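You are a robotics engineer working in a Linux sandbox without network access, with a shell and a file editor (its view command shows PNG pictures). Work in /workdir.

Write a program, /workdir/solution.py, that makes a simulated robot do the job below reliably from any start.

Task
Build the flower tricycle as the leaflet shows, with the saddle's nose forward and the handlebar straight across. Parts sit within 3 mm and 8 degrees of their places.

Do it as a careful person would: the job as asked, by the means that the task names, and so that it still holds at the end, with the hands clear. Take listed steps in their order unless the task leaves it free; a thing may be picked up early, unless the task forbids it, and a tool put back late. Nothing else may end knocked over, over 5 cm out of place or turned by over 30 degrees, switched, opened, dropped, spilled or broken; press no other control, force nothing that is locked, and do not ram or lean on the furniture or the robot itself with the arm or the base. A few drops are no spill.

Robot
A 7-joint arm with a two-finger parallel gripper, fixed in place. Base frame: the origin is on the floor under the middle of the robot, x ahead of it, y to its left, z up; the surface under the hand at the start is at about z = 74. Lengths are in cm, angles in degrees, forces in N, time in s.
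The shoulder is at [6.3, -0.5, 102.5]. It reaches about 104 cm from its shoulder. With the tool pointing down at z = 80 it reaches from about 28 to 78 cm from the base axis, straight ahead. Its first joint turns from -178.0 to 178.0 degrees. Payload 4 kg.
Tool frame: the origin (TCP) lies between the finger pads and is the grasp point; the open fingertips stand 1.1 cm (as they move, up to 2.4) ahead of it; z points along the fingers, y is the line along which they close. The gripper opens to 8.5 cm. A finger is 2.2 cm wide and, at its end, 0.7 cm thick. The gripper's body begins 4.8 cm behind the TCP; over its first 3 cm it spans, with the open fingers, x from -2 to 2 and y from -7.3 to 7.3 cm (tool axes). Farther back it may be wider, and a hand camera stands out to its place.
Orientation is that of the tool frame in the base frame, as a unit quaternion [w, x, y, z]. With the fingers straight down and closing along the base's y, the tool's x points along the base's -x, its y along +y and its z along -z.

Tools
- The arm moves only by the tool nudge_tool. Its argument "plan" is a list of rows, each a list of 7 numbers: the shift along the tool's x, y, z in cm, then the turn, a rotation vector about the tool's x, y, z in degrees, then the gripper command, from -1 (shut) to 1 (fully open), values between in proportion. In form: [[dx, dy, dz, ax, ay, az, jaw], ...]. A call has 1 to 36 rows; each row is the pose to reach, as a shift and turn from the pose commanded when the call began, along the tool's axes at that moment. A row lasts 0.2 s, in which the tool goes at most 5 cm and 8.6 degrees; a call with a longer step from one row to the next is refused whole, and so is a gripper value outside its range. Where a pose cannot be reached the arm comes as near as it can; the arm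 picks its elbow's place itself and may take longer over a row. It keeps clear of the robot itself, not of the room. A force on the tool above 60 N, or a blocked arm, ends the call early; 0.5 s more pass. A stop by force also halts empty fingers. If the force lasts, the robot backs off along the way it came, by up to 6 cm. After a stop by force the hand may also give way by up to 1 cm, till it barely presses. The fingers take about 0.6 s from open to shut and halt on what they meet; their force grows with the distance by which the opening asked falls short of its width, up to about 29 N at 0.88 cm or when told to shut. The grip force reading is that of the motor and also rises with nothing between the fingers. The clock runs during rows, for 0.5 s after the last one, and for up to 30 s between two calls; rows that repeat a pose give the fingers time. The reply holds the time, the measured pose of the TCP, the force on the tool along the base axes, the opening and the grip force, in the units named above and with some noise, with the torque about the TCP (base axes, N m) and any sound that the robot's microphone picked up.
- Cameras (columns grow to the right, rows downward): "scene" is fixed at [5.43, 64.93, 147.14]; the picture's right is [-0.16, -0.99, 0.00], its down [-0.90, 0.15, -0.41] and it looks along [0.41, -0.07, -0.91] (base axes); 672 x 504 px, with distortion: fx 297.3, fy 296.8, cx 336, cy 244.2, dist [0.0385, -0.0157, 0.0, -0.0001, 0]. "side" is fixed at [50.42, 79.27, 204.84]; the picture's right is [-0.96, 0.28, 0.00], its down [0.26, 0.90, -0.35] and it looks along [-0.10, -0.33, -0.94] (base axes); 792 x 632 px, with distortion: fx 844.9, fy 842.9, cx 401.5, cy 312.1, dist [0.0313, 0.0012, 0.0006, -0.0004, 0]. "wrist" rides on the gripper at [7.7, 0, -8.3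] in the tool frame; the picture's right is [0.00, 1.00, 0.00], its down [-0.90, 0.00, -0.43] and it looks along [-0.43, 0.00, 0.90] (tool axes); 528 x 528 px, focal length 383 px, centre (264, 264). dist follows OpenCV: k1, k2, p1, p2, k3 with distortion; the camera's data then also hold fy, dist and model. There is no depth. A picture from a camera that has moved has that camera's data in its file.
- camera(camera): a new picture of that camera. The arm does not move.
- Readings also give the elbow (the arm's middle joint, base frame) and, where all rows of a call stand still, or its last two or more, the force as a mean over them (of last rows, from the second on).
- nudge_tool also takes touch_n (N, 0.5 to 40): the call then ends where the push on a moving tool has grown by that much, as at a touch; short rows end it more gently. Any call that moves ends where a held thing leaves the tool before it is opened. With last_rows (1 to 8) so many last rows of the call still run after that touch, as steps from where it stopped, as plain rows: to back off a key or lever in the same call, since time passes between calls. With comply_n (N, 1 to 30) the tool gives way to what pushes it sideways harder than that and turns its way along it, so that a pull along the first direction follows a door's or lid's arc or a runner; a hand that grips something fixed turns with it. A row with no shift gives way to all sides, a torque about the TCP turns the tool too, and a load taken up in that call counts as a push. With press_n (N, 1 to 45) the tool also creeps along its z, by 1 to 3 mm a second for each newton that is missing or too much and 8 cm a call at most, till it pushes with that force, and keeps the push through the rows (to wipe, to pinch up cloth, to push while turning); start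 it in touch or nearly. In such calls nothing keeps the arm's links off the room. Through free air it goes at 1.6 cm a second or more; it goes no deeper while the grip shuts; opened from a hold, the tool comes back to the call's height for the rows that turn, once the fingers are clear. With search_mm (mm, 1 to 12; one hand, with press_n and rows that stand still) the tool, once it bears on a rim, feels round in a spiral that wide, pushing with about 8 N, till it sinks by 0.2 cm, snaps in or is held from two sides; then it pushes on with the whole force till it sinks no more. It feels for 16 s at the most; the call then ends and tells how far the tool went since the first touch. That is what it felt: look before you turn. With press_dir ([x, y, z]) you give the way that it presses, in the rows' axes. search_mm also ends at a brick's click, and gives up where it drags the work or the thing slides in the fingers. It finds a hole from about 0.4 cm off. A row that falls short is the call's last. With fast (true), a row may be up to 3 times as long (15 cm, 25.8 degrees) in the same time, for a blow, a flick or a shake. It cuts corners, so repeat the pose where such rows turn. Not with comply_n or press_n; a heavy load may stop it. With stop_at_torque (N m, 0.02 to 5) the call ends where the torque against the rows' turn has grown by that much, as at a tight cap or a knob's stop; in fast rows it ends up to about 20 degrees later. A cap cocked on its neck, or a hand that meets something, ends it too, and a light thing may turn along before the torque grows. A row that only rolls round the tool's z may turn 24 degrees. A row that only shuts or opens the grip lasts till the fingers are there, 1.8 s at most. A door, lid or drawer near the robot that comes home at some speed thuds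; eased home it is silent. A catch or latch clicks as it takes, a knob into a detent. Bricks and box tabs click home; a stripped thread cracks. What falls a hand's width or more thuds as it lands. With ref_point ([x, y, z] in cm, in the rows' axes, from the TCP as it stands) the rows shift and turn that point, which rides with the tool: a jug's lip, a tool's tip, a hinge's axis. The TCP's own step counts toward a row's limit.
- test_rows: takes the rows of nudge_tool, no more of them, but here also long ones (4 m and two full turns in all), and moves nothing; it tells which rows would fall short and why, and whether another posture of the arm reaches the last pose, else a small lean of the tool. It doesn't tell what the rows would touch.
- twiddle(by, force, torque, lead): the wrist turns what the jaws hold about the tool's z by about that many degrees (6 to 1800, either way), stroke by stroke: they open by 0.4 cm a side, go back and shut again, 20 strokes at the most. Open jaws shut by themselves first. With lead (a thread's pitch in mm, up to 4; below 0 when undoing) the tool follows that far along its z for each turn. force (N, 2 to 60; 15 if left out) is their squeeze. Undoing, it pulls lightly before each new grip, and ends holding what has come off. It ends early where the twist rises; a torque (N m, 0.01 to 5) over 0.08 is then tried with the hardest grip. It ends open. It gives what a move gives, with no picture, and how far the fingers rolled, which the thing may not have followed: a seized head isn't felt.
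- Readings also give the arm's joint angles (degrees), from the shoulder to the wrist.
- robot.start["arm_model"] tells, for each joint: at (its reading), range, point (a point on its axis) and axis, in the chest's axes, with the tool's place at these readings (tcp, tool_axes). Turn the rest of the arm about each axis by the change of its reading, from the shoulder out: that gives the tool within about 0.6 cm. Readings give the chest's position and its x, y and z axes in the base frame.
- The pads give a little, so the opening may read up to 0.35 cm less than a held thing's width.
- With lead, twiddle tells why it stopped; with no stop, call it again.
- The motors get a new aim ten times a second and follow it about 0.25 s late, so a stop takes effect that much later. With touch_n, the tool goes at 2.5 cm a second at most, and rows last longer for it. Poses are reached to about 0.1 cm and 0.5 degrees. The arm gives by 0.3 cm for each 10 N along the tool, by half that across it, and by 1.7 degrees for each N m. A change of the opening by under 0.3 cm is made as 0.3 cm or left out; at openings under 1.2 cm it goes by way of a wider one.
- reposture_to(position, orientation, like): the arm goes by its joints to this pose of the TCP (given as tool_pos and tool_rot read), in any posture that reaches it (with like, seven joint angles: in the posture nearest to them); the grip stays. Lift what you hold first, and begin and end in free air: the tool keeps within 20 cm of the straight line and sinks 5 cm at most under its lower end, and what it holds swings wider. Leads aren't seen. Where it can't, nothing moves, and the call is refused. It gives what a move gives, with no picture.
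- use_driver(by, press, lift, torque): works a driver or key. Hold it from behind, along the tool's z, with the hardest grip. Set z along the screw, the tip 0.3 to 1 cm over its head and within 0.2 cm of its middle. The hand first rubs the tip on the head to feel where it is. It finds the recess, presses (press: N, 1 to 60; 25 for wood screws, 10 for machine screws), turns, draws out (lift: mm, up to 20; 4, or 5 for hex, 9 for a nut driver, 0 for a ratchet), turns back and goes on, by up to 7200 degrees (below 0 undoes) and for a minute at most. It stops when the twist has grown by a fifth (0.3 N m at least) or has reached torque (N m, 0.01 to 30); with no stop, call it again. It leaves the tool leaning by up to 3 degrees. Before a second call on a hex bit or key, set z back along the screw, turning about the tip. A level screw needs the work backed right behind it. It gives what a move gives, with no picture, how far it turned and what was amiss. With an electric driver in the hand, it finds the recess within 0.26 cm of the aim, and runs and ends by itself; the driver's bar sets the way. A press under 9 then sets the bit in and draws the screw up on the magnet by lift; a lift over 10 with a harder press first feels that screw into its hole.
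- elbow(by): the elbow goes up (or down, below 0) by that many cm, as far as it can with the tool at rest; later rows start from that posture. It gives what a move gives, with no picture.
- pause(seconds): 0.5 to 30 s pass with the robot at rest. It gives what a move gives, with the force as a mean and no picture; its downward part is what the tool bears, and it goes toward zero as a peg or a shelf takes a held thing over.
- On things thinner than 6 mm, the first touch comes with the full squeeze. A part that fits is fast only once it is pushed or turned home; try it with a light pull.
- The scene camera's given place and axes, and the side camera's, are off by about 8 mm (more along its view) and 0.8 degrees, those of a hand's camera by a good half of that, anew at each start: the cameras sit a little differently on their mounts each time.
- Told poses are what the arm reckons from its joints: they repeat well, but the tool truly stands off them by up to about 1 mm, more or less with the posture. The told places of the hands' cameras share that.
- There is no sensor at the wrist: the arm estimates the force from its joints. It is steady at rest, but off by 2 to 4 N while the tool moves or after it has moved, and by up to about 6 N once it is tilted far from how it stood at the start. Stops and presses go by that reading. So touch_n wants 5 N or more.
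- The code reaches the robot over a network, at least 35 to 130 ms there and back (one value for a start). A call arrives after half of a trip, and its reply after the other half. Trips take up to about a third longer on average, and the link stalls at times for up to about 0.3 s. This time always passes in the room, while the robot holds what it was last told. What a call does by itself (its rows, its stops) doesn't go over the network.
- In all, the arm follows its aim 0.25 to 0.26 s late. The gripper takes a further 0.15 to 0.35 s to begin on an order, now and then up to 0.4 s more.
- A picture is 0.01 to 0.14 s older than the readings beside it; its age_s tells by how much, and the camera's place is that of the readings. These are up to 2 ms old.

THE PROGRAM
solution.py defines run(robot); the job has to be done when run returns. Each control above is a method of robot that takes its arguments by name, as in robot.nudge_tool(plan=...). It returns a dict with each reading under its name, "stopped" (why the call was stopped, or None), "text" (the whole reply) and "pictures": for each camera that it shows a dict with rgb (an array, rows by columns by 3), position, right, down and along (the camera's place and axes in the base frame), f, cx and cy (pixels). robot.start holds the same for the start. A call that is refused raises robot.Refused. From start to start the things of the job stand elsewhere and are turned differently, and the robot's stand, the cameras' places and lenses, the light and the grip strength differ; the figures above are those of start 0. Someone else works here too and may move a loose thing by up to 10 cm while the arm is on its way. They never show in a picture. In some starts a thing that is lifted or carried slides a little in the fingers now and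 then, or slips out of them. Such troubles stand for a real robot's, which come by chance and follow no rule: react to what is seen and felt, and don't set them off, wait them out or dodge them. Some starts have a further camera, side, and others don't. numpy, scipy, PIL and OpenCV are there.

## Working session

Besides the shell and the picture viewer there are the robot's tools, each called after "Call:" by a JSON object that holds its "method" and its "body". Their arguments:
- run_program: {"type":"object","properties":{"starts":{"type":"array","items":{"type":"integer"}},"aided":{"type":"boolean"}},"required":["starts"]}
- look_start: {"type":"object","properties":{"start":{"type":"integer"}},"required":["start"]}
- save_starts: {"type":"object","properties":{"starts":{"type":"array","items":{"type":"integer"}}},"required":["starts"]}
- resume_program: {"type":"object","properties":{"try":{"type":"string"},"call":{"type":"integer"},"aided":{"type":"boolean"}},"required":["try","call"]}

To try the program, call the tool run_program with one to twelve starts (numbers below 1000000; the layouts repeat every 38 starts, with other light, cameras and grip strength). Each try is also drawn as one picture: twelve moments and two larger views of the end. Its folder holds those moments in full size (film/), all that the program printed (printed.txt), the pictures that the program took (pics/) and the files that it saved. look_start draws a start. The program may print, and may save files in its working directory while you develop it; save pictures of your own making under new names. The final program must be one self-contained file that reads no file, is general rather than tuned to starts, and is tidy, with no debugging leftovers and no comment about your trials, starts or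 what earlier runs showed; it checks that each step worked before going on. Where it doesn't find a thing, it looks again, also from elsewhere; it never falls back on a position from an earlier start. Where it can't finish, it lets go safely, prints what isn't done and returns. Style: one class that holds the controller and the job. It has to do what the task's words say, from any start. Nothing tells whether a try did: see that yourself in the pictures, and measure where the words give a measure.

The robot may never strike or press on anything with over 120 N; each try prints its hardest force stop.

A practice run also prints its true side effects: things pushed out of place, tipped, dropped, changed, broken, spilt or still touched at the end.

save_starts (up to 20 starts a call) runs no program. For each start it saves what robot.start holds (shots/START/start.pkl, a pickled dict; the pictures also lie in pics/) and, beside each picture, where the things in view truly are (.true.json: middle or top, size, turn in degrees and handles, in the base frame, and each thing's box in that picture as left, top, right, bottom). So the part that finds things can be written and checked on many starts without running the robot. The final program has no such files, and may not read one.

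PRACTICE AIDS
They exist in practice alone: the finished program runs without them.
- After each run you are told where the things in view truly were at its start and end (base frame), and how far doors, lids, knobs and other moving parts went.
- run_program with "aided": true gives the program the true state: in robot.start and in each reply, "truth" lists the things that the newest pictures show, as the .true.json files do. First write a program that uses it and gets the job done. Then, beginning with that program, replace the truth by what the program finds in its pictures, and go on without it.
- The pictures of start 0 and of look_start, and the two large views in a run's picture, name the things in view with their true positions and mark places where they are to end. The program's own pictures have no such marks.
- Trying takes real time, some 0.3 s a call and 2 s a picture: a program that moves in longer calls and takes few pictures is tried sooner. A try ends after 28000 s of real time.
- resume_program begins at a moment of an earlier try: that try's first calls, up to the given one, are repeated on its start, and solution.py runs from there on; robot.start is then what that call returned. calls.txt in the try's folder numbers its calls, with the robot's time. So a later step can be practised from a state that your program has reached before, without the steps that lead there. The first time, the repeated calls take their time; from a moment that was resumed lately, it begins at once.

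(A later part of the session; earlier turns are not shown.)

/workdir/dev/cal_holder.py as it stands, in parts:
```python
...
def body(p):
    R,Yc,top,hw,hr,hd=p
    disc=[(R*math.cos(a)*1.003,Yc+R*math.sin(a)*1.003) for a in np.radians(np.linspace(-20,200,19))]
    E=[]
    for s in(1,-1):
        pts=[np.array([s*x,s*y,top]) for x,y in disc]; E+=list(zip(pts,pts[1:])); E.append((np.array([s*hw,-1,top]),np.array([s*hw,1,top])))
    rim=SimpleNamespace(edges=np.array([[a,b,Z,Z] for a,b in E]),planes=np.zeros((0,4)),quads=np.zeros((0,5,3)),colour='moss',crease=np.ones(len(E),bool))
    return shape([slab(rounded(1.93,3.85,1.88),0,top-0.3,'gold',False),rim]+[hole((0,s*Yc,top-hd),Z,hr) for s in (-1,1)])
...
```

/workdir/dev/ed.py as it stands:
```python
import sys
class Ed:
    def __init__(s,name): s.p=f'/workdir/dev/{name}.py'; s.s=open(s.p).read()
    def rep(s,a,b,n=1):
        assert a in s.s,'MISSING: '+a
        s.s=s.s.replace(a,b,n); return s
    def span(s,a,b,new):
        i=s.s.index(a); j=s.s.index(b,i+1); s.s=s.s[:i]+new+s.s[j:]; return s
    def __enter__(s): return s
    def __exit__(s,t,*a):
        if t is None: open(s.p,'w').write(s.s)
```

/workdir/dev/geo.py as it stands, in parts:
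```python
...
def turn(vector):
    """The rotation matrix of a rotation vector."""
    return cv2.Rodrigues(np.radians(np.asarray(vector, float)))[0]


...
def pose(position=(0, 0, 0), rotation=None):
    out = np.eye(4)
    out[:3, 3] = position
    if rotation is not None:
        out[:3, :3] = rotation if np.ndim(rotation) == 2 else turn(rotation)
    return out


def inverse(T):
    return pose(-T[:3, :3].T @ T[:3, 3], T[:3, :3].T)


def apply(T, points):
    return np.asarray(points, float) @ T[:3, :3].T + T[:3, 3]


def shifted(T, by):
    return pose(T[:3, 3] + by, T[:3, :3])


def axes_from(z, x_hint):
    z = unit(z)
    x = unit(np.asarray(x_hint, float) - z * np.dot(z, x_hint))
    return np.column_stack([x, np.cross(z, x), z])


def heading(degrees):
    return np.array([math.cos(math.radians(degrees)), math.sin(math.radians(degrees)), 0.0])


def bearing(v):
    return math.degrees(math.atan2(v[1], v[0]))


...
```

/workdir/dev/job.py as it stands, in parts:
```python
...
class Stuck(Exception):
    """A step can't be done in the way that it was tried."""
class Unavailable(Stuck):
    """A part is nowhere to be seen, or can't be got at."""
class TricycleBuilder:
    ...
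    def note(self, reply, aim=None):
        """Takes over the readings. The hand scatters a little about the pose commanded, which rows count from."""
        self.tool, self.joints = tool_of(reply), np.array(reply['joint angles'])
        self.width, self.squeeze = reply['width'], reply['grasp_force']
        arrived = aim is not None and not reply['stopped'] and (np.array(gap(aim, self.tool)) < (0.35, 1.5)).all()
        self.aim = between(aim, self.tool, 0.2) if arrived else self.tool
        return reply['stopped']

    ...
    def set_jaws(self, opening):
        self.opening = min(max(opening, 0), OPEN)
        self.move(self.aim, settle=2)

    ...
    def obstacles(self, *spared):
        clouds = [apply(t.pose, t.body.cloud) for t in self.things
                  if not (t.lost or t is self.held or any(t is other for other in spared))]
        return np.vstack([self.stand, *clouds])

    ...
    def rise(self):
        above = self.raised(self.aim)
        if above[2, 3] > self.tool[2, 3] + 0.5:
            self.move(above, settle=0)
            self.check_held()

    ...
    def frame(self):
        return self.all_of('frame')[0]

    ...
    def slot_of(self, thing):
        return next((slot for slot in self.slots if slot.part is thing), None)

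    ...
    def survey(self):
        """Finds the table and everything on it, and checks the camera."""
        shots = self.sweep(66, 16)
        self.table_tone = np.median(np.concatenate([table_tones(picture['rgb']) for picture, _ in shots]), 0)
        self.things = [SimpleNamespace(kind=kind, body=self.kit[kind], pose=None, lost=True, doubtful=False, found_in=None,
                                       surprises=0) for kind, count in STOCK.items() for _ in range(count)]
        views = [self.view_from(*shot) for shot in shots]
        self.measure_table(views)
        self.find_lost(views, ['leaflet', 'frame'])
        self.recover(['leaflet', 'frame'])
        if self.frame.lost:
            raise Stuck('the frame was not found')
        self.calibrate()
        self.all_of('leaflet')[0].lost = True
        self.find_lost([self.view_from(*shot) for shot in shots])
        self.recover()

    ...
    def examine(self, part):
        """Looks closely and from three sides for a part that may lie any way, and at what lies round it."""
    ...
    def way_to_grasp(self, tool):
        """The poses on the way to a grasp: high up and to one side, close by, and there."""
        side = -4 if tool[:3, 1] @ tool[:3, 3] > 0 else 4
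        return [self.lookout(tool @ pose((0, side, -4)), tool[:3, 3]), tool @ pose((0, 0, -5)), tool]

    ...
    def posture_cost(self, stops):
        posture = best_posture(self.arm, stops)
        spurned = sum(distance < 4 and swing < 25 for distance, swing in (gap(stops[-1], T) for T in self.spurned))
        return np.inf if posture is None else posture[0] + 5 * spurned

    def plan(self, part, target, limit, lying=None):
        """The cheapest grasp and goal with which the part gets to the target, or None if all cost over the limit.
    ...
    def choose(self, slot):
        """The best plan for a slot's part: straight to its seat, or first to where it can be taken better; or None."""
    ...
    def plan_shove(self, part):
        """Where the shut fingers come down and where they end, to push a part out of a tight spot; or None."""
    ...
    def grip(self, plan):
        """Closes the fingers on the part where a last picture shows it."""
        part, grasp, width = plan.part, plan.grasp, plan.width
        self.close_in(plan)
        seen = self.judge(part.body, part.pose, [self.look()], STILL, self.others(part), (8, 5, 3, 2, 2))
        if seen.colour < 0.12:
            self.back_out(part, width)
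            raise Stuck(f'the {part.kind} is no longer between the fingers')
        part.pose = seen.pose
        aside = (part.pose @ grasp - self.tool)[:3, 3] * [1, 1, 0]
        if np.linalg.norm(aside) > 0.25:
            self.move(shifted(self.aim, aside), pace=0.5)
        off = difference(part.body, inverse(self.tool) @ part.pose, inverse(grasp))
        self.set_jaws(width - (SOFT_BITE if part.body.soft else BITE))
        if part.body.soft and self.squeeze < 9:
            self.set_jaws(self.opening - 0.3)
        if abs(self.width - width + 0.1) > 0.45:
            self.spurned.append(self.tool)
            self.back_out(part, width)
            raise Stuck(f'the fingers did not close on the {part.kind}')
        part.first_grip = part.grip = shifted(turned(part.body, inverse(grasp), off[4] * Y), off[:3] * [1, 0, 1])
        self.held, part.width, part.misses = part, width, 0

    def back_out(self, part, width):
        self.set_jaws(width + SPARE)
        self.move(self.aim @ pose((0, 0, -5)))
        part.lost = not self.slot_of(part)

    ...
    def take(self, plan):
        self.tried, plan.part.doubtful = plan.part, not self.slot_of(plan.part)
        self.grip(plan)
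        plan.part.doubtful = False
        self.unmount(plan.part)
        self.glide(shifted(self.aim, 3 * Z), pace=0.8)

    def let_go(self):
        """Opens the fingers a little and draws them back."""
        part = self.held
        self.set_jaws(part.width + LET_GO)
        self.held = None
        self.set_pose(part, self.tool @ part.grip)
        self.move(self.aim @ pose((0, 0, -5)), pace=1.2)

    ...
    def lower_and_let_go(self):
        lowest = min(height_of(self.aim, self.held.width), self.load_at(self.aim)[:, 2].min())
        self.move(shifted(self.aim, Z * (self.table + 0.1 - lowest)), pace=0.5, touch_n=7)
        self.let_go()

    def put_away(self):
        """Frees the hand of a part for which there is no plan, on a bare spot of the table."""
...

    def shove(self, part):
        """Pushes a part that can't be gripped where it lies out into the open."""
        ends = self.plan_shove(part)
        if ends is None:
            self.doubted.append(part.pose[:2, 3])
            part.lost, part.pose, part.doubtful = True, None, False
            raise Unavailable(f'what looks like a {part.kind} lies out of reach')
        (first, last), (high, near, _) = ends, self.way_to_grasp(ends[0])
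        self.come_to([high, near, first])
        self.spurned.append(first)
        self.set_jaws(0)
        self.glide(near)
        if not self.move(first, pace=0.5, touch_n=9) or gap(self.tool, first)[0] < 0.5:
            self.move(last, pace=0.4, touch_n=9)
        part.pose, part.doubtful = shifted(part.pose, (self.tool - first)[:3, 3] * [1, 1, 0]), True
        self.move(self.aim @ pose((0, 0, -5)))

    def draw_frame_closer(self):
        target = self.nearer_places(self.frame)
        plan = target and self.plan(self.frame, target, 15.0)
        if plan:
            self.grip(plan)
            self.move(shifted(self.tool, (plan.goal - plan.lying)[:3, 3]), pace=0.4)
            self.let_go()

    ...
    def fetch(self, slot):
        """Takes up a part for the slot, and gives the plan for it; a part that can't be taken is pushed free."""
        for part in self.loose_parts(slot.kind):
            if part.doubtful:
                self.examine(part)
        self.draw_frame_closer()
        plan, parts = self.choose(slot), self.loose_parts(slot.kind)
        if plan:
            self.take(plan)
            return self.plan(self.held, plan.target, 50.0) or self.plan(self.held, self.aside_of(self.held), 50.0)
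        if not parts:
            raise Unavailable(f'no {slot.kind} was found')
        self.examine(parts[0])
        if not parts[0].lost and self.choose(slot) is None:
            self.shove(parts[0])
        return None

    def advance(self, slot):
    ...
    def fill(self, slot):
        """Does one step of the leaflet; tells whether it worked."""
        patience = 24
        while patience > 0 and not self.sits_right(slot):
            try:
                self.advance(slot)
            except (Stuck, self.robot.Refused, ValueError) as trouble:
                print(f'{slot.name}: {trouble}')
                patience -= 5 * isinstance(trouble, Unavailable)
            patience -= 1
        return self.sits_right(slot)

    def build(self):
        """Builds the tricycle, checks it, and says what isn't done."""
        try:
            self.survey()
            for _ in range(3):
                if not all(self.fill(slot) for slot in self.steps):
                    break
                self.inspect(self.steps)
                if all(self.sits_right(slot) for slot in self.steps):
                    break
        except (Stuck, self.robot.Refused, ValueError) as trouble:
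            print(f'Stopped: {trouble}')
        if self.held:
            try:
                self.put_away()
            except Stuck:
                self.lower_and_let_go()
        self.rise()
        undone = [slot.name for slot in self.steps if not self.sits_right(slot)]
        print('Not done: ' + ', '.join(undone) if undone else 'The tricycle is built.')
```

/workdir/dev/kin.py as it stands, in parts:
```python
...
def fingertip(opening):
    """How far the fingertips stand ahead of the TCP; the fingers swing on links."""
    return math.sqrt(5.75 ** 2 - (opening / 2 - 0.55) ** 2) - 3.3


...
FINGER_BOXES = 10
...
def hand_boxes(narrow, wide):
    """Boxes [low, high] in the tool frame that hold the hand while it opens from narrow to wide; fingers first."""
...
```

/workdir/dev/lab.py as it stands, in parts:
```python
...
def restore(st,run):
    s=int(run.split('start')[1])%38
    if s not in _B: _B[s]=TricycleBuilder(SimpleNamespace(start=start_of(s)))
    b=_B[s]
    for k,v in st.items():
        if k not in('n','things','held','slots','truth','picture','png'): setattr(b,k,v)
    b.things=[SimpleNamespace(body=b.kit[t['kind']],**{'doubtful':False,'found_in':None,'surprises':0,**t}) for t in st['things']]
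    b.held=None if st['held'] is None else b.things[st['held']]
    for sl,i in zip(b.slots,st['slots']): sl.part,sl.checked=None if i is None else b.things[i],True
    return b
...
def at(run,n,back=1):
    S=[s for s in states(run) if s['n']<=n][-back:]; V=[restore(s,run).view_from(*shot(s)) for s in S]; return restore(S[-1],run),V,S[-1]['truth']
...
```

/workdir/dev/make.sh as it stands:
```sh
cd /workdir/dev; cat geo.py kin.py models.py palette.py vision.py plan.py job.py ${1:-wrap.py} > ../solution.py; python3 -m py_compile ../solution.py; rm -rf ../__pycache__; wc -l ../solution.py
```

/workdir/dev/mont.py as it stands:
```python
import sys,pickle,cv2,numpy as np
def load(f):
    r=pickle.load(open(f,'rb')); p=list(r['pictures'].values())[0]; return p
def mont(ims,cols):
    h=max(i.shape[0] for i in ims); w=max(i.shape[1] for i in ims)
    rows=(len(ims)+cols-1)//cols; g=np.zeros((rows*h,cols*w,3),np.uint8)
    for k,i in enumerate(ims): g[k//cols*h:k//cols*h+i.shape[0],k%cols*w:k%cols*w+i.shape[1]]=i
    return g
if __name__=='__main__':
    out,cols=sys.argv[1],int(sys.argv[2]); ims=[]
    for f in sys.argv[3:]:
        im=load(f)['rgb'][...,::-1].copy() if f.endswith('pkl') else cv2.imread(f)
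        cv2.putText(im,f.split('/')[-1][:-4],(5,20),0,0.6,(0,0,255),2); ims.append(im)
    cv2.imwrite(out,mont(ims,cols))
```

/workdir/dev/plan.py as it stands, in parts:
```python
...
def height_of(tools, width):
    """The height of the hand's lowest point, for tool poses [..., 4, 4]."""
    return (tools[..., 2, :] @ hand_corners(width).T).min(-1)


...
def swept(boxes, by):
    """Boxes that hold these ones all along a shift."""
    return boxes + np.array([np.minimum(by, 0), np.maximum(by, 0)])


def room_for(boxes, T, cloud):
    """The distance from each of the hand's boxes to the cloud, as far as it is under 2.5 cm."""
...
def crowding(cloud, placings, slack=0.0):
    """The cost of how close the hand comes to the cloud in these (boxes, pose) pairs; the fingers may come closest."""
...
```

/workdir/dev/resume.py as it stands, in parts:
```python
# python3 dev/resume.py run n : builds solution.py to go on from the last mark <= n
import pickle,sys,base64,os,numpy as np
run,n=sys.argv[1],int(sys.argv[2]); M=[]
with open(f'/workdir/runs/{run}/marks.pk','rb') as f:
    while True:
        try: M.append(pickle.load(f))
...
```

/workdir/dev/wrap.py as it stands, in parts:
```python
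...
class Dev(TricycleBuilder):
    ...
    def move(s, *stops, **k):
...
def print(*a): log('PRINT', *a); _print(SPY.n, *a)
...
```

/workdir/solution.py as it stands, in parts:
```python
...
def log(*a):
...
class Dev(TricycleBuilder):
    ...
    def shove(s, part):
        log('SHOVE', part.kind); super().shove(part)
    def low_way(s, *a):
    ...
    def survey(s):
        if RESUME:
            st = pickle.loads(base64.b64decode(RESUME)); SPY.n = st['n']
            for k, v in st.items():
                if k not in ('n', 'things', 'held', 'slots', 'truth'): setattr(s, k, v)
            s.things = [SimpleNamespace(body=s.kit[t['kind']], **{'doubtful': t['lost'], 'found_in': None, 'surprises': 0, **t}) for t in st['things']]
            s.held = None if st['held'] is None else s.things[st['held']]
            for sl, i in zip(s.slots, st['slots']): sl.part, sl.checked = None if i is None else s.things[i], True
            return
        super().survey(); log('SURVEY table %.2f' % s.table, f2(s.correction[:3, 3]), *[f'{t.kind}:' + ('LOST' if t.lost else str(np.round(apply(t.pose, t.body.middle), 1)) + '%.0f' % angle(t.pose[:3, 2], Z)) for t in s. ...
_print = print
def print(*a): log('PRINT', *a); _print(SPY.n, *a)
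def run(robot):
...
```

```bash
cd /workdir; for r in runs/03[0-7]_*; do if grep -q "linchpin to table" $r/log.txt 2>/dev/null; then echo "== $r"; grep -A40 "linchpin to table" $r/log.txt | grep "PLAN\|locate pin\|PRINT" | cut -c1-130 | head -8; fi; done 2>/dev/null | head -120; ls runs | tail -50 | tr '\n' ' '
```

```text
== runs/030_start167
194 539 PLAN right linchpin to table cost 18.1 w 3.99 0 0 cpu 8
198 558 locate pin 1 moved [0.11,-0.05,-0.01,0.03,0.02,-0.93] err [-0.05,0.06,0.03] tilt 90/90
200 561 locate pin 2 moved [-0.02,0.02,-0.0,-0.0,-0.0,1.03] err [-0.07,0.08,0.03] tilt 90/90
211 583 PLAN right linchpin to head tube cost 7.3 w 1.58 -8 82 cpu 1
215 592 locate pin 1 moved [-1.06,1.39,0.01,-0.19,-0.06,-0.71] err [-0.03,-0.03,0.03] tilt 90/90
217 594 locate pin 2 moved [-0.13,0.37,0.0,0.02,0.01,-0.25] err [0.04,-0.06,0.03] tilt 90/90
== runs/030_start183
133 324 PLAN right linchpin to table cost 10.9 w 3.99 0 0 cpu 7
137 340 locate pin 1 moved [0.03,0.04,-0.0,-0.0,0.0,-1.38] err [-0.02,0.05,0.02] tilt 90/90
139 343 locate pin 2 moved [-0.0,-0.0,0.0,-0.03,0.06,1.24] err [-0.02,0.05,0.02] tilt 90/90
158 372 PLAN right linchpin to head tube cost 7.1 w 1.58 -7 83 cpu 1
162 389 locate pin 1 moved [-2.21,1.94,-0.01,0.07,0.12,0.22] err [0.13,0.04,0.02] tilt 90/90
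164 392 locate pin 2 moved [-0.29,0.1,-0.0,0.01,0.02,-0.9] err [0.14,-0.06,0.02] tilt 90/90
== runs/030_start203
127 316 PLAN right linchpin to table cost 14.5 w 3.99 45 0 cpu 5
131 328 locate pin 1 moved [-1.32,0.67,1.9,95.89,-66.98,-114.61] err [32.83,43.72,-4.19] tilt 0/6
131 328 PRINT right linchpin: the pin lies otherwise than planned for
137 347 PLAN right linchpin to head tube cost 5.3 w 1.58 53 8 cpu 4
139 368 locate pin 1 moved [0.14,0.19,0.0,2.09,-0.29,2.27] err [33.49,43.56,-0.47] tilt 47/6
141 370 locate pin 2 moved [-0.12,0.03,-0.0,-0.63,0.03,-0.67] err [33.38,43.59,-0.47] tilt 47/6
143 374 PRINT right linchpin: the fingers met something on their way to the pin
151 394 PLAN right linchpin to head tube cost 4.9 w 1.58 -40 21 cpu 3
== runs/030_start211
133 301 PLAN right linchpin to table cost 12.2 w 1.58 15 0 cpu 5
137 319 locate pin 1 moved [-0.09,-0.02,-0.0,0.01,0.0,0.85] err [0.09,0.02,0.07] tilt 90/90
139 321 locate pin 2 moved [0.0,-0.01,-0.0,0.01,0.0,-0.02] err [0.1,0.01,0.06] tilt 90/90
157 354 PLAN right linchpin to head tube cost 7.6 w 1.58 -7 82 cpu 1
161 360 locate pin 1 moved [0.51,1.11,0.05,0.23,-0.03,0.14] err [0.13,-0.1,0.07] tilt 90/90
163 362 locate pin 2 moved [0.01,0.37,-0.01,0.01,-0.0,-0.47] err [0.04,-0.02,0.06] tilt 90/90
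== runs/030_start212
131 294 PLAN right linchpin to table cost 7.0 w 1.58 -8 -8 cpu 7
135 312 locate pin 1 moved [-0.0,0.05,-0.0,0.03,-0.01,0.08] err [0.01,-0.08,0.05] tilt 90/90
137 314 locate pin 2 moved [-0.02,-0.02,0.0,-0.06,0.01,0.12] err [-0.01,-0.1,0.05] tilt 90/90
151 334 PLAN right linchpin to head tube cost 6.9 w 1.58 -8 83 cpu 1
155 348 locate pin 1 moved [-2.46,0.12,-0.01,0.01,0.08,-0.47] err [0.09,0.04,0.04] tilt 90/90
157 350 locate pin 2 moved [-0.33,0.03,-0.0,0.0,0.04,0.27] err [0.06,-0.03,0.04] tilt 90/90
157 350 PRINT right linchpin: the pin lies otherwise than planned for
161 364 PLAN right linchpin to table cost 7.0 w 1.58 -15 -15 cpu 6
== runs/036_start1001
121 273 PLAN right linchpin to table cost 11.1 w 1.58 -23 -22 cpu 5
125 286 locate pin 1 moved [0.08,0.01,-0.0,-0.03,-0.01,-1.57] err [-0.02,-0.06,0.02] tilt 90/90
127 288 locate pin 2 moved [0.01,-0.01,-0.01,-0.14,-0.03,0.55] err [-0.0,-0.08,0.01] tilt 90/90
133 298 PRINT right linchpin: the pin left the fingers
139 312 PLAN right linchpin to head tube cost 11.1 w 1.58 -30 60 cpu 5
141 320 locate pin 1 moved [0.19,-0.51,0.0,-0.01,-0.01,2.58] err [-0.27,0.65,0.02] tilt 90/90
143 322 locate pin 2 moved [0.36,-0.86,-0.0,0.03,0.01,-0.88] err [-0.11,0.09,0.02] tilt 90/90
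143 322 PRINT right linchpin: the pin lies otherwise than planned for
== runs/036_start1003
127 280 PLAN right linchpin to table cost 19.2 w 3.99 0 0 cpu 8
131 299 locate pin 1 moved [0.17,-0.04,-0.01,0.01,0.0,0.52] err [-0.05,0.04,0.03] tilt 90/90
133 301 locate pin 2 moved [0.0,-0.01,-0.01,0.02,0.02,-0.07] err [-0.05,0.03,0.02] tilt 90/90
144 326 PLAN right linchpin to head tube cost 7.5 w 1.58 -8 83 cpu 1
148 334 locate pin 1 moved [-1.74,-0.22,-0.0,0.02,0.08,-0.74] err [-0.02,-0.07,0.03] tilt 90/90
150 337 locate pin 2 moved [-0.29,0.09,-0.01,0.01,0.03,0.37] err [0.09,0.03,0.02] tilt 90/90
206 447 PLAN right linchpin to table cost 14.9 w 1.58 15 0 cpu 9
208 461 locate pin 1 moved [1.99,-0.15,-0.0,-0.0,-0.03,-0.7] err [-0.04,-0.0,0.03] tilt 90/90
== runs/036_start1010
118 254 PLAN right linchpin to table cost 10.0 w 1.58 -8 -8 cpu 6
122 271 locate pin 1 moved [0.05,-0.04,-0.0,-0.0,0.0,-0.49] err [-0.02,-0.16,0.05] tilt 90/90
124 274 locate pin 2 moved [0.01,0.06,0.0,-0.02,0.01,0.04] err [-0.01,-0.11,0.06] tilt 90/90
138 294 PLAN right linchpin to head tube cost 6.9 w 1.58 -8 83 cpu 1
142 308 locate pin 1 moved [-2.49,0.04,0.02,0.01,0.1,-0.67] err [-0.01,-0.07,0.05] tilt 90/90
144 310 locate pin 2 moved [-0.33,0.06,-0.01,0.0,0.03,0.8] err [0.05,-0.01,0.05] tilt 90/90
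144 310 PRINT right linchpin: the pin lies otherwise than planned for
148 324 PLAN right linchpin to table cost 9.7 w 1.58 -15 -15 cpu 7
== runs/036_start1024
142 346 PLAN right linchpin to table cost 22.0 w 1.9 0 0 cpu 7
144 360 locate pin 1 moved [0.0,0.04,0.01,-0.01,-0.02,0.52] err [-0.05,0.1,0.06] tilt 90/90
146 363 locate pin 2 moved [-0.03,-0.02,0.01,-0.01,-0.01,-0.19] err [-0.08,0.08,0.07] tilt 90/90
157 381 PLAN right linchpin to head tube cost 7.1 w 1.58 -8 82 cpu 1
161 387 locate pin 1 moved [-0.05,-0.09,0.03,0.03,0.04,2.25] err [-0.02,0.09,0.06] tilt 90/90
163 390 locate pin 2 moved [0.04,-0.02,-0.0,0.01,0.02,2.5] err [0.01,0.07,0.06] tilt 90/90
== runs/036_start1039
122 276 PLAN right linchpin to table cost 12.8 w 1.58 -23 -22 cpu 5
126 288 locate pin 1 moved [0.26,-0.18,-0.0,-0.04,-0.01,-2.17] err [0.02,-0.09,0.0] tilt 90/90
128 290 locate pin 2 moved [0.0,-0.0,-0.0,-0.09,-0.02,1.11] err [0.02,-0.09,-0.0] tilt 90/90
139 310 PLAN right linchpin to head tube cost 7.5 w 1.58 -8 82 cpu 1
143 324 locate pin 1 moved [-2.37,0.44,-0.02,-0.06,-0.23,-0.02] err [0.04,-0.01,0.0] tilt 90/90
145 326 locate pin 2 moved [-0.25,0.06,-0.01,0.01,0.03,-0.11] err [0.09,-0.05,-0.01] tilt 90/90
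== runs/037_start247
127 258 PLAN right linchpin to table cost 14.4 w 3.99 15 0 cpu 6
131 271 locate pin 1 moved [0.01,0.01,-0.0,-0.0,-0.01,0.49] err [-0.04,0.01,0.03] tilt 90/90
133 274 locate pin 2 moved [0.02,-0.0,-0.0,0.0,0.02,1.21] err [-0.02,0.0,0.03] tilt 90/90
145 294 PLAN right linchpin to head tube cost 7.6 w 1.58 -8 82 cpu 1
149 303 locate pin 1 moved [0.01,-0.03,0.01,-0.03,0.02,0.07] err [-0.05,-0.09,0.03] tilt 90/90
151 306 locate pin 2 moved [-0.0,0.01,-0.01,0.02,-0.01,0.06] err [-0.05,-0.08,0.02] tilt 90/90
== runs/037_start249
132 282 PLAN right linchpin to table cost 12.1 w 1.58 15 0 cpu 5
136 299 locate pin 1 moved [0.15,0.06,-0.0,0.01,0.0,0.62] err [-0.02,-0.04,0.05] tilt 90/90
138 301 locate pin 2 moved [0.01,0.0,-0.0,-0.0,-0.0,0.44] err [-0.01,-0.04,0.05] tilt 90/90
150 329 PLAN right linchpin to head tube cost 7.3 w 1.58 -8 83 cpu 1
154 335 locate pin 1 moved [0.69,-1.08,-0.02,0.02,0.03,0.58] err [-0.02,-0.02,0.05] tilt 90/90
156 338 locate pin 2 moved [0.25,-0.2,-0.0,0.02,0.03,-0.25] err [0.03,-0.02,0.05] tilt 90/90
== runs/037_start250
128 270 PLAN right linchpin to table cost 10.0 w 1.58 -8 -8 cpu 6
132 287 locate pin 1 moved [0.09,0.09,-0.0,0.03,-0.01,-0.15] err [-0.04,-0.0,0.05] tilt 90/90
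134 290 locate pin 2 moved [-0.0,-0.03,-0.01,-0.06,0.01,0.38] err [-0.05,-0.04,0.04] tilt 90/90
148 311 PLAN right linchpin to head tube cost 6.9 w 1.58 -8 82 cpu 1
152 326 locate pin 1 moved [-2.7,0.39,-0.02,-0.01,-0.06,-0.61] err [0.01,-0.01,0.05] tilt 90/90
152 326 PRINT right linchpin: the pin lies otherwise than planned for
154 337 PLAN right linchpin to table cost 9.4 w 1.58 -7 -8 cpu 6
156 345 locate pin 1 moved [-1.19,0.14,-0.0,-0.0,-0.02,0.25] err [-0.01,0.03,0.05] tilt 90/90
== runs/037_start252
127 262 PLAN right linchpin to table cost 14.4 w 3.99 8 -7 cpu 6
131 276 locate pin 1 moved [-0.06,-0.01,-0.0,0.01,-0.0,1.29] err [0.18,0.14,0.06] tilt 90/90
133 279 locate pin 2 moved [-0.01,-0.05,0.01,-0.01,-0.0,-0.63] err [0.17,0.09,0.07] tilt 90/90
144 298 PLAN right linchpin to head tube cost 7.4 w 1.58 -8 82 cpu 1
148 306 locate pin 1 moved [-0.1,-0.01,-0.03,0.11,-0.08,0.06] err [0.08,0.01,0.06] tilt 90/90
150 309 locate pin 2 moved [0.05,0.06,-0.0,-0.05,0.03,0.21] err [0.13,0.07,0.05] tilt 90/90
== runs/037_start254
118 256 PLAN right linchpin to table cost 14.6 w 3.99 0 0 cpu 7
122 269 locate pin 1 moved [0.11,-0.04,0.0,-0.0,-0.0,-0.43] err [0.1,0.04,0.02] tilt 90/90
124 272 locate pin 2 moved [-0.04,0.03,0.01,0.0,0.0,0.57] err [0.06,0.07,0.03] tilt 90/90
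135 287 PLAN right linchpin to head tube cost 6.9 w 1.58 -7 83 cpu 1
139 296 locate pin 1 moved [-0.0,-0.02,-0.03,0.12,0.12,0.35] err [0.04,-0.0,0.02] tilt 90/90
141 298 locate pin 2 moved [-0.02,0.03,-0.01,0.03,0.02,-1.31] err [0.02,0.03,0.02] tilt 90/90
029_start158 029_start159 029_start160 029_start161 029_start162 030_start164 030_start167 030_start169 030_start183 030_start203 030_start211 030_start212 030_start213 031_start228 031_start229 031_start230 031_start231 031_start232 031_start233 031_start234 031_start241 032_start235 032_start236 032_start237 032_start238 032_start239 032_start240 032_start242 032_start243 032_start244 032_start245 033_start245 036_start1001 036_start1003 036_start1010 036_start1024 036_start1033 036_start1037 036_start1039 036_start245 037_start246 037_start247 037_start248 037_start249 037_start250 037_start251 037_start252 037_start253 037_start254 037_start255 
```

```bash
cd /workdir/dev; python3 - <<'E'
from ed import Ed
with Ed('job') as e:
    e.rep('''        self.move(tool, pace=0.2, touch_n=7)
        self.let_go()
''','''        self.move(tool, pace=0.2, touch_n=7)
        if part.body.round:
            self.calm()
        self.let_go()
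''')
    e.rep('''    def put_down(self, plan):
''','''    def calm(self):
        """Lets a part that may roll off come to rest between the barely opened fingers."""
        self.set_jaws(self.held.width + 0.3)
        self.note(self.robot.pause(seconds=4), self.aim)

    def put_down(self, plan):
''')
E
cd ..; sed -i 's/^LIMIT = .*/LIMIT = 165/' dev/wrap.py; python3 dev/resume.py 037_start250 130; sed -i 's/^LIMIT = .*/LIMIT = 9999/' dev/wrap.py
```

```text
2417 ../solution.py
resume at call 128
```

Call:
{"method": "resume_program", "body": {"try": "037_start250", "call": 128, "aided": true}}

```text
start 250: the program ran to its end; ended at 348 s after 38 calls; force stops 0; side effects: tc linch is still touched; picture: runs/038_start250/film.png
truly, at the start (base frame, cm): tricycle frame middle [34.9, 35.8, 80.5], turned -15.0 degrees; coiled paper wheel middle [16.9, 53.7, 79.1], turned -56.0 degrees; coiled paper wheel middle [22.3, 57.3, 79.1], turned -56.0 degrees; coiled paper wheel middle [27.5, 61.2, 79.1], turned -56.0 degrees; red linchpin middle [49.4, 4.1, 74.8], turned -151.0 degrees; orange paper rose middle [47.9, 54.2, 76.2], turned 29.0 degrees; red linchpin middle [59.1, 43.7, 74.8], turned 166.0 degrees; orange paper rose middle [56.8, -2.5, 76.2], turned -86.0 degrees; black saddle middle [83.2, 14.9, 75.2], turned -4.0 degrees; gold handlebar middle [71.6, 18.9, 77.5], turned -45.0 degrees; blue-headed axle middle [49.1, 16.6, 76.1], turned -67.0 degrees; woven flower holder middle [59.1, 6.8, 75.7], turned -55.0 degrees; wheel stand middle [22.2, 57.5, 75.0], turned -56.0 degrees
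truly, at the end (base frame, cm): tricycle frame middle [34.9, 35.8, 80.5], turned -14.0 degrees; coiled paper wheel middle [27.7, 43.3, 80.1], turned -14.0 degrees; coiled paper wheel middle [25.0, 32.7, 80.1], turned 165.0 degrees; coiled paper wheel middle [27.5, 61.2, 79.1], turned -56.0 degrees; red linchpin middle [28.3, 45.3, 80.9], turned -103.0 degrees; orange paper rose middle [47.9, 54.2, 76.2], turned 29.0 degrees; red linchpin middle [37.5, 35.2, 94.8], turned -149.0 degrees; orange paper rose middle [56.8, -2.5, 76.2], turned -86.0 degrees; black saddle middle [83.2, 14.9, 75.2], turned -4.0 degrees; gold handlebar middle [71.6, 18.9, 77.5], turned -45.0 degrees; blue-headed axle middle [49.1, 16.6, 76.1], turned -67.0 degrees; woven flower holder middle [59.1, 6.8, 75.7], turned -55.0 degrees; axle rest middle [48.6, 16.4, 75.1], turned -67.0 degrees; pin block middle [64.0, 20.9, 75.2], turned -45.0 degrees; wheel stand middle [22.2, 57.5, 75.0], turned -56.0 degrees; leaflet middle [57.5, 64.4, 87.3], turned -43.0 degrees
).snapshot(); st = s.state(); st['picture'] = {k: v for k, v in p.items() if k != 'rgb'}; st['png'] = cv2.imencode('.png', p['rgb'])[1]
           ~~~~~~~~~~~~~~~~^^
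  File "solution.py", line 1336, in snapshot
    picture = undistorted(self.robot.camera(camera='wrist')['pictures']['wrist'])
                          ~~~~~~~~~~~~~~~~~^^^^^^^^^^^^^^^^
  File "solution.py", line 2338, in call
    if s.n > LIMIT: raise KeyError("limit")
                    ^^^^^^^^^^^^^^^^^^^^^^^
KeyError: 'limit'
```

```bash
cd /workdir; sh dev/L 038_start250 144 170 200
```

```text
144 grip pin [0.01,-0.01,0.01,0.11,0.74,0.16] err [0.01,0.05,0.06] tilt 90/89
145 nud 4 [36.37,51.86,77.51] F[-0.5,-1.8,1.6] w 1.59 21.8 
146 nud 5 {'touch_n': 7} [36.39,51.86,76.94] F[0.5,-0.7,1.0] w 1.59 21.9 
147 nud 3 [36.4,51.86,76.97] F[0.5,-0.8,0.9] w 1.88 0.0 
148 pau 0 {'seconds': 4} [36.39,51.86,76.96] F[0.5,-0.8,0.9] w 1.88 0.2 
149 nud 3 [36.39,51.86,76.96] F[0.2,-0.9,1.0] w 2.48 0.0 
150 nud 6 [37.07,51.79,81.91] F[0.0,0.5,-1.0] w 2.48 0.0 
150 PLAN right linchpin to head tube cost 6.9 w 1.58 -8 83 cpu 1
151 nud 4 [37.03,51.83,95.6] F[-0.1,-0.4,-0.2] w 2.48 0.0 
152 rep 0 [34.65,48.03,95.6] F[0.0,-2.9,1.8] w 2.48 0.2 [ 62 36 -2 73 9 68 108]
153 nud 3 [34.65,48.04,95.6] F[0.3,-3.1,1.8] w 8.53 0.1 
154 locate pin 1 moved [-0.15,0.04,-0.05,0.03,0.19,-1.77] err [0.03,0.01,0.05] tilt 90/90
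155 nud 7 [34.81,52.13,81.72] F[-0.2,-1.5,2.2] w 2.68 0.1 
156 locate pin 2 moved [-0.0,0.0,-0.01,0.01,0.05,0.12] err [0.03,0.01,0.05] tilt 90/90
157 nud 11 {'touch_n': 9} [35.38,52.02,76.81] F[-1.1,-0.7,1.8] w 2.68 0.2 
159 nud 3 [35.45,51.95,76.84] F[-1.2,-0.9,1.5] w 1.56 22.2 
160 nud 5 [35.48,52.01,79.87] F[-0.3,-2.7,0.3] w 1.56 22.0 
160 LOW 4 4 4 4 4 5 6 8 8 10 12 13 15 16 16 16 17 18 19 cpu 0.0
161 glance
162 nud 9 [36.64,45.93,83.87] F[-0.2,-0.4,0.5] w 1.56 21.6 
163 nud 11 [37.8,39.82,93.06] F[2.2,3.3,-1.7] w 1.56 21.5 
164 glance
165 nud 9 [38.93,33.76,96.55] F[1.5,5.8,-0.9] w 1.56 21.5 
166 Traceback (most recent call last):
166 END cpu 10
```

```bash
cd /workdir; export OMP_NUM_THREADS=1 OPENBLAS_NUM_THREADS=1; grep -n "SHOVE\|PRINT\|EXAM" runs/037_start251/log.txt | head -12 | cut -c1-150; cat dev/kin.py | sed -n 1,60p
```

```text
259:174 364 PRINT right linchpin: the pin left the fingers
270:184 385 EXAMINED pin [30.61,28.06,77.76] err [0.01,-0.04,0.09] tilt 180/180 settled True cpu 5
278:190 434 EXAMINED pin [30.65,28.08,77.77] err [0.05,-0.02,0.09] tilt 180/180 settled True cpu 3
280:190 434 SHOVE pin
281:190 434 PRINT right linchpin: what looks like a pin lies out of reach
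295:202 520 EXAMINED pin [30.65,28.1,77.76] err [0.05,-0.0,0.09] tilt 180/180 settled True cpu 3
297:202 520 SHOVE pin
298:202 520 PRINT right linchpin: what looks like a pin lies out of reach
312:214 606 EXAMINED pin [30.64,28.09,77.77] err [0.04,-0.01,0.09] tilt 180/180 settled True cpu 3
314:214 606 SHOVE pin
315:214 606 PRINT right linchpin: what looks like a pin lies out of reach
330:227 672 EXAMINED pin LOST settled True cpu 11


# ---------------------------------------------------------------- the arm

MAST, MAST_HEAD = np.array([-7.0, 17.0]), np.array([-5.0, 17.0, 150.0])  # the pole on the robot's own stand


def mast_room(shoulder, elbows, wrist):
    """How much room the arm's links have beside the mast and its head, for each elbow."""
    shares = np.linspace(0, 1, 6)[:, None, None]
    links = np.concatenate([shoulder + shares * (elbows - shoulder), wrist + shares * (elbows - wrist)])
    return np.minimum(np.linalg.norm(links[..., :2] - MAST, axis=-1) - 10, np.linalg.norm(links - MAST_HEAD, axis=-1) - 15).min(0)


def euler_zyz(M):
    """Both sets of angles (a, b, c) with M = Rz(a) Ry(b) Rz(c)."""
    one = np.degrees(np.stack([np.arctan2(M[..., 1, 2], M[..., 0, 2]), np.arccos(np.clip(M[..., 2, 2], -1, 1)),
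                               np.arctan2(M[..., 2, 1], -M[..., 2, 0])], -1))
    return one, (one * [1, -1, 1] + [360, 180, 360]) % 360 - 180


def arm_of(start):
    """Shoulder, link lengths and joint ranges, from the model that the robot gives."""
    model = start['arm_model']
    points = np.array(model['point']) @ np.array(start['chest axes']) + start['chest position']
    tcp = np.array(model['tcp']) @ np.array(start['chest axes']) + start['chest position']
    shoulder = np.array([*points[0, :2], points[1, 2]])
    return SimpleNamespace(shoulder=shoulder, upper=np.linalg.norm(points[3] - points[1]),
                           fore=np.linalg.norm(points[5] - points[3]), hand=np.linalg.norm(tcp - points[5]),
                           limits=np.array(model['range']))


def postures(arm, T, swivels):
    """Joint angles [swivel, wrist branch, joint], elbows and wrist for a tool pose; None out of reach."""
    wrist = T[:3, 3] - arm.hand * T[:3, 2]
    reach = np.linalg.norm(wrist - arm.shoulder)
    if not 20 < reach < arm.upper + arm.fore - 0.3:
        return None
    line = (wrist - arm.shoulder) / reach
    along = (arm.upper ** 2 - arm.fore ** 2 + reach ** 2) / (2 * reach)
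    up = unit(Z - line * line[2])
    swing = np.radians(swivels)[:, None]
    out = up * np.cos(swing) + np.cross(line, up) * np.sin(swing)
    elbows = arm.shoulder + along * line + math.sqrt(arm.upper ** 2 - along ** 2) * out
    upper, fore = (elbows - arm.shoulder) / arm.upper, (wrist - elbows) / arm.fore
    hinge = unit(np.cross(upper, fore))
    first, second = euler_zyz(np.stack([np.cross(hinge, upper), hinge, upper], -1))
    wound = np.abs(second[:, :1] + second[:, 2:]) > 180
    shoulder = np.where((np.abs(first[:, 2:]) < 110) | wound, first, second) * [1, 1, -1]
    bend = np.degrees(np.arccos((upper * fore).sum(1, keepdims=True)))
    rest = np.stack([np.cross(hinge, fore), hinge, fore], 1) @ T[:3, :3] * [-1, -1, 1]
    joints = np.stack([np.hstack([shoulder, bend, w * [-1, 1, -1]]) for w in euler_zyz(rest)], 1)
    return joints, elbows, wrist


def best_posture(arm, path):
    """The easiest posture in which the arm can follow the poses: (cost, joint angles at each pose), or None."""
    swivels = np.arange(-60.0, 61, 10)
    found = [postures(arm, T, swivels) for T in path]
    if any(f is None for f in found):
```

```bash
cd /workdir; export OMP_NUM_THREADS=1 OPENBLAS_NUM_THREADS=1; sed -n 60,125p dev/kin.py; cat > dev/t50.py <<'E'
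exec(open('/workdir/dev/lab.py').read())
b,V,tr=at('037_start251',190)
part=[t for t in b.things if t.kind=='pin' and not b.slot_of(t)][0]
if part.lost:
    part.lost=False
print(part.pose, apply(inverse(b.frame.pose),part.pose[:3,3]))
own, cloud, boxes = apply(part.pose, part.body.cloud), b.obstacles(part), swept(hand_boxes(0, 0), -5 * Z)
middle, floor = own.mean(0), max(own[:, 2].min(), b.table)
fy=bearing(b.frame.pose[:3,0])
ok=[]
for yaw in range(0,360,15):
  for tilt in (-65,-50,-30,0,30,50,65,75,85):
    for roll in (0,90):
      for h in (0.25,1.0,2.0):
        for off in (0,0.5):
          tool=pose(rotation=axes_from(-Z, heading(fy+yaw)) @ turn(Y * tilt)@turn(Z*roll))
          place = middle - (fingertip(0)+off) * tool[:3, 2]
          tool = shifted(tool, [*place[:2], floor + h - height_of(tool, 0)])
          if room_for(boxes, tool, own)[:FINGER_BOXES].min() > 0.1: continue
          c=crowding(cloud, [(boxes, tool)])
          if c<np.inf: ok.append((yaw,tilt,roll,h,off,round(c,1),round(b.posture_cost(b.way_to_grasp(tool)),1)))
print(len(ok)); print([o for o in ok if o[3]==0.25 and o[4]==0][:60]); print([o for o in ok if o[3]!=0.25 and o[4]==0][:40])
E
python3 dev/t50.py | sed 's/np.float64//g'
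```

```text
    if any(f is None for f in found):
        return None
    q = np.array([f[0] for f in found])
    room = np.minimum(q - arm.limits[:, 0], arm.limits[:, 1] - q).min(0)
    cost = (np.abs(swivels)[:, None] / 30) ** 2 + (np.maximum(0, 1 - room / [25, 20, 25, 20, 35, 15, 25]) ** 2).sum(-1) * 5
    cost += np.maximum(0, 1 - np.abs(q[..., 5]).min(0) / 25) ** 2 * 4 + (np.abs(q[..., 4]).max(0) / 120) ** 2
    cost += (np.abs(q[..., 2]).max(0) / 150) ** 2
    cost += np.maximum(0, 1 - q[..., 3].min(0) / 35) ** 2 * 6 + (q[..., 5].min(0) < 0) * 9
    if len(path) > 1:
        leap = np.abs(np.diff(q, axis=0))[..., 3:].max((0, 3))
        cost += np.where(leap > 70, np.inf, (leap / 50) ** 2)
    beside = np.min([mast_room(arm.shoulder, f[1], f[2]) for f in found], 0)
    cost += np.where(beside < 0, np.inf, np.maximum(0, 1 - beside / 4) ** 2 * 3)[:, None]
    cost[room.min(-1) < 4] = np.inf
    cost[np.array([f[1][:, 2] for f in found]).min(0) < arm.shoulder[2] + 3] = np.inf
    k = np.unravel_index(cost.argmin(), cost.shape)
    return (cost[k], q[:, k[0], k[1]]) if np.isfinite(cost[k]) else None


def tool_at(arm, joints):
    """The tool's pose and the elbow's place for these joint angles."""
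    q = np.asarray(joints, float)
    upper = turn(Z * q[0]) @ turn(Y * q[1]) @ turn(-Z * q[2])
    fore = upper @ turn(Y * q[3])
    hand = fore @ turn(-Z * q[4]) @ turn(Y * q[5]) @ turn(-Z * q[6])
    elbow = arm.shoulder + arm.upper * upper[:, 2]
    return pose(elbow + arm.fore * fore[:, 2] + arm.hand * hand[:, 2], hand * [-1, -1, 1]), elbow


def tool_of(reading):
    w, x, y, z = reading['tool_rot']
    return pose(reading['tool_pos'], Rotation.from_quat([x, y, z, w]).as_matrix())


def fingertip(opening):
    """How far the fingertips stand ahead of the TCP; the fingers swing on links."""
    return math.sqrt(5.75 ** 2 - (opening / 2 - 0.55) ** 2) - 3.3


CAMERA_PLACE = (7.7, 0, -8.3)
FINGER_BOXES = 10


@functools.lru_cache(256)
def hand_boxes(narrow, wide):
    """Boxes [low, high] in the tool frame that hold the hand while it opens from narrow to wide; fingers first."""
    tip, root = fingertip(narrow), fingertip(wide)
    inner, outer = narrow / 2, wide / 2
    finger = [[(-1.1, inner, root - 3.75), (1.1, outer + 0.7, tip)],
              [(-0.9, inner + 0.7, root - 3.75), (0.9, outer + 1.35, tip - 0.6)],
              [(-1.5, inner, root - 4.4), (1.5, outer + 1.8, tip - 3.7)],
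              [(-2.0, max(inner - 1.5, 0), root - 5.8), (2.0, outer + 3.3, tip - 4.3)],
              [(-2.0, max(inner - 3.0, 0), -9.6), (2.0, min(outer + 6.2, 7.4), tip - 5.7)]]
    mirrored = [[(a[0], -b[1], a[2]), (b[0], -a[1], b[2])] for a, b in finger]
    body = [[(-2, -3, -8), (2, 3, -4.7)], [(-4.2, -4.2, -26), (4.2, 4.2, -7.8)], [(-7, -7, -36), (7, 7, -26)],
            [(-6, -2.2, -12), (-3, 2.2, -7.8)], [(3, -1.8, -12.5), (10, 1.8, -7.5)], [(3, -4.9, -17), (8.8, 4.9, -13.8)]]
    return np.array(finger + mirrored + body)


def corners_of(boxes):
    picks = np.array([[(k >> axis) & 1 for axis in range(3)] for k in range(8)])
    return np.where(picks, boxes[:, 1:], boxes[:, :1]).reshape(-1, 3)
[[ 0.991  0.131  0.    30.654]
 [ 0.131 -0.991 -0.    28.079]
 [ 0.     0.    -1.    77.772]
 [ 0.     0.     0.     1.   ]] [-3.94   0.155  3.682]
0
[]
[]
```

```bash
cd /workdir/dev; python3 - <<'E'
from ed import Ed
with Ed('job') as e:
    e.rep('''            self.spurned.append(self.tool)
            self.back_out(part, width)
            raise Stuck(f'the fingers did not close on the {part.kind}')
''','''            self.spurned.append(self.tool)
            part.fumbles += 1
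            self.back_out(part, width)
            raise Stuck(f'the fingers did not close on the {part.kind}')
''')
    e.rep('''surprises=0) for kind''','''surprises=0, fumbles=0) for kind''')
    e.rep('''    def shove(self, part):
        """Pushes a part that can't be gripped where it lies out into the open."""
        ends = self.plan_shove(part)
        if ends is None:
            self.doubted.append(part.pose[:2, 3])
            part.lost, part.pose, part.doubtful = True, None, False
            raise Unavailable(f'what looks like a {part.kind} lies out of reach')
        (first, last), (high, near, _) = ends, self.way_to_grasp(ends[0])
''','''    def shove(self, part):
        """Pushes a part that can't be gripped where it lies out into the open; tells whether there was a way to."""
        ends, part.fumbles = self.plan_shove(part), 0
        if ends is None:
            return False
        (first, last), (high, near, _) = ends, self.way_to_grasp(ends[0])
''')
    e.rep('''(self.tool - first)[:3, 3] * [1, 1, 0]), True
        self.move(self.aim @ pose((0, 0, -5)))
''','''(self.tool - first)[:3, 3] * [1, 1, 0]), True
        self.move(self.aim @ pose((0, 0, -5)))
        return True
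''')
    e.rep('''        if plan:
            self.take(plan)
            return''','''        if plan and plan.part.fumbles > 1 and not self.slot_of(plan.part) and self.shove(plan.part):
            return None
        if plan:
            self.take(plan)
            return''')
    e.rep('''        self.examine(parts[0])
        if not parts[0].lost and self.choose(slot) is None:
            self.shove(parts[0])
        return None
''','''        part = parts[0]
        self.examine(part)
        if not part.lost and self.choose(slot) is None and not self.shove(part):
            self.doubted.append(part.pose[:2, 3])
            part.lost, part.pose, part.doubtful = True, None, False
            raise Unavailable(f'what looks like a {part.kind} lies out of reach')
        return None
''')
    e.rep('''        except (Stuck, self.robot.Refused, ValueError) as trouble:
            print(f'Stopped: {trouble}')
        if self.held:
            try:
                self.put_away()
            except Stuck:
                self.lower_and_let_go()
        self.rise()
''','''        except Exception as trouble:
            print(f'Stopped: {trouble!r}')
        self.withdraw()
''')
    e.rep('''    def build(self):
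''','''    def withdraw(self):
        """Puts down what the hand still holds, and takes it clear of the work."""
        with contextlib.suppress(Stuck, self.robot.Refused):
            if self.held:
                self.put_away()
        if self.held:
            self.lower_and_let_go()
        self.rise()

    def build(self):
''')
with Ed('wrap') as e:
    e.rep("log('SHOVE', part.kind); super().shove(part)","log('SHOVE', part.kind); return super().shove(part)")
    e.rep("'surprises': 0,","'surprises': 0, 'fumbles': 0,")
    e.rep("def print(*a): log('PRINT', *a);","def print(*a): log('PRINT', *a, *([traceback.format_exc()] if 'Stopped' in str(a[0]) else []));")
with Ed('lab') as e:
    e.rep("'surprises':0,","'surprises':0,'fumbles':0,")
E
cd ..; grep -n "\.pose" dev/job.py | wc -l; sh dev/make.sh; grep -n "^LIMIT\|^DROPS\|^RESUME" solution.py | cut -c1-50
```

```text
94
2425 ../solution.py
2328:RESUME = None
2329:DROPS = 0
2330:LIMIT = 9999
```

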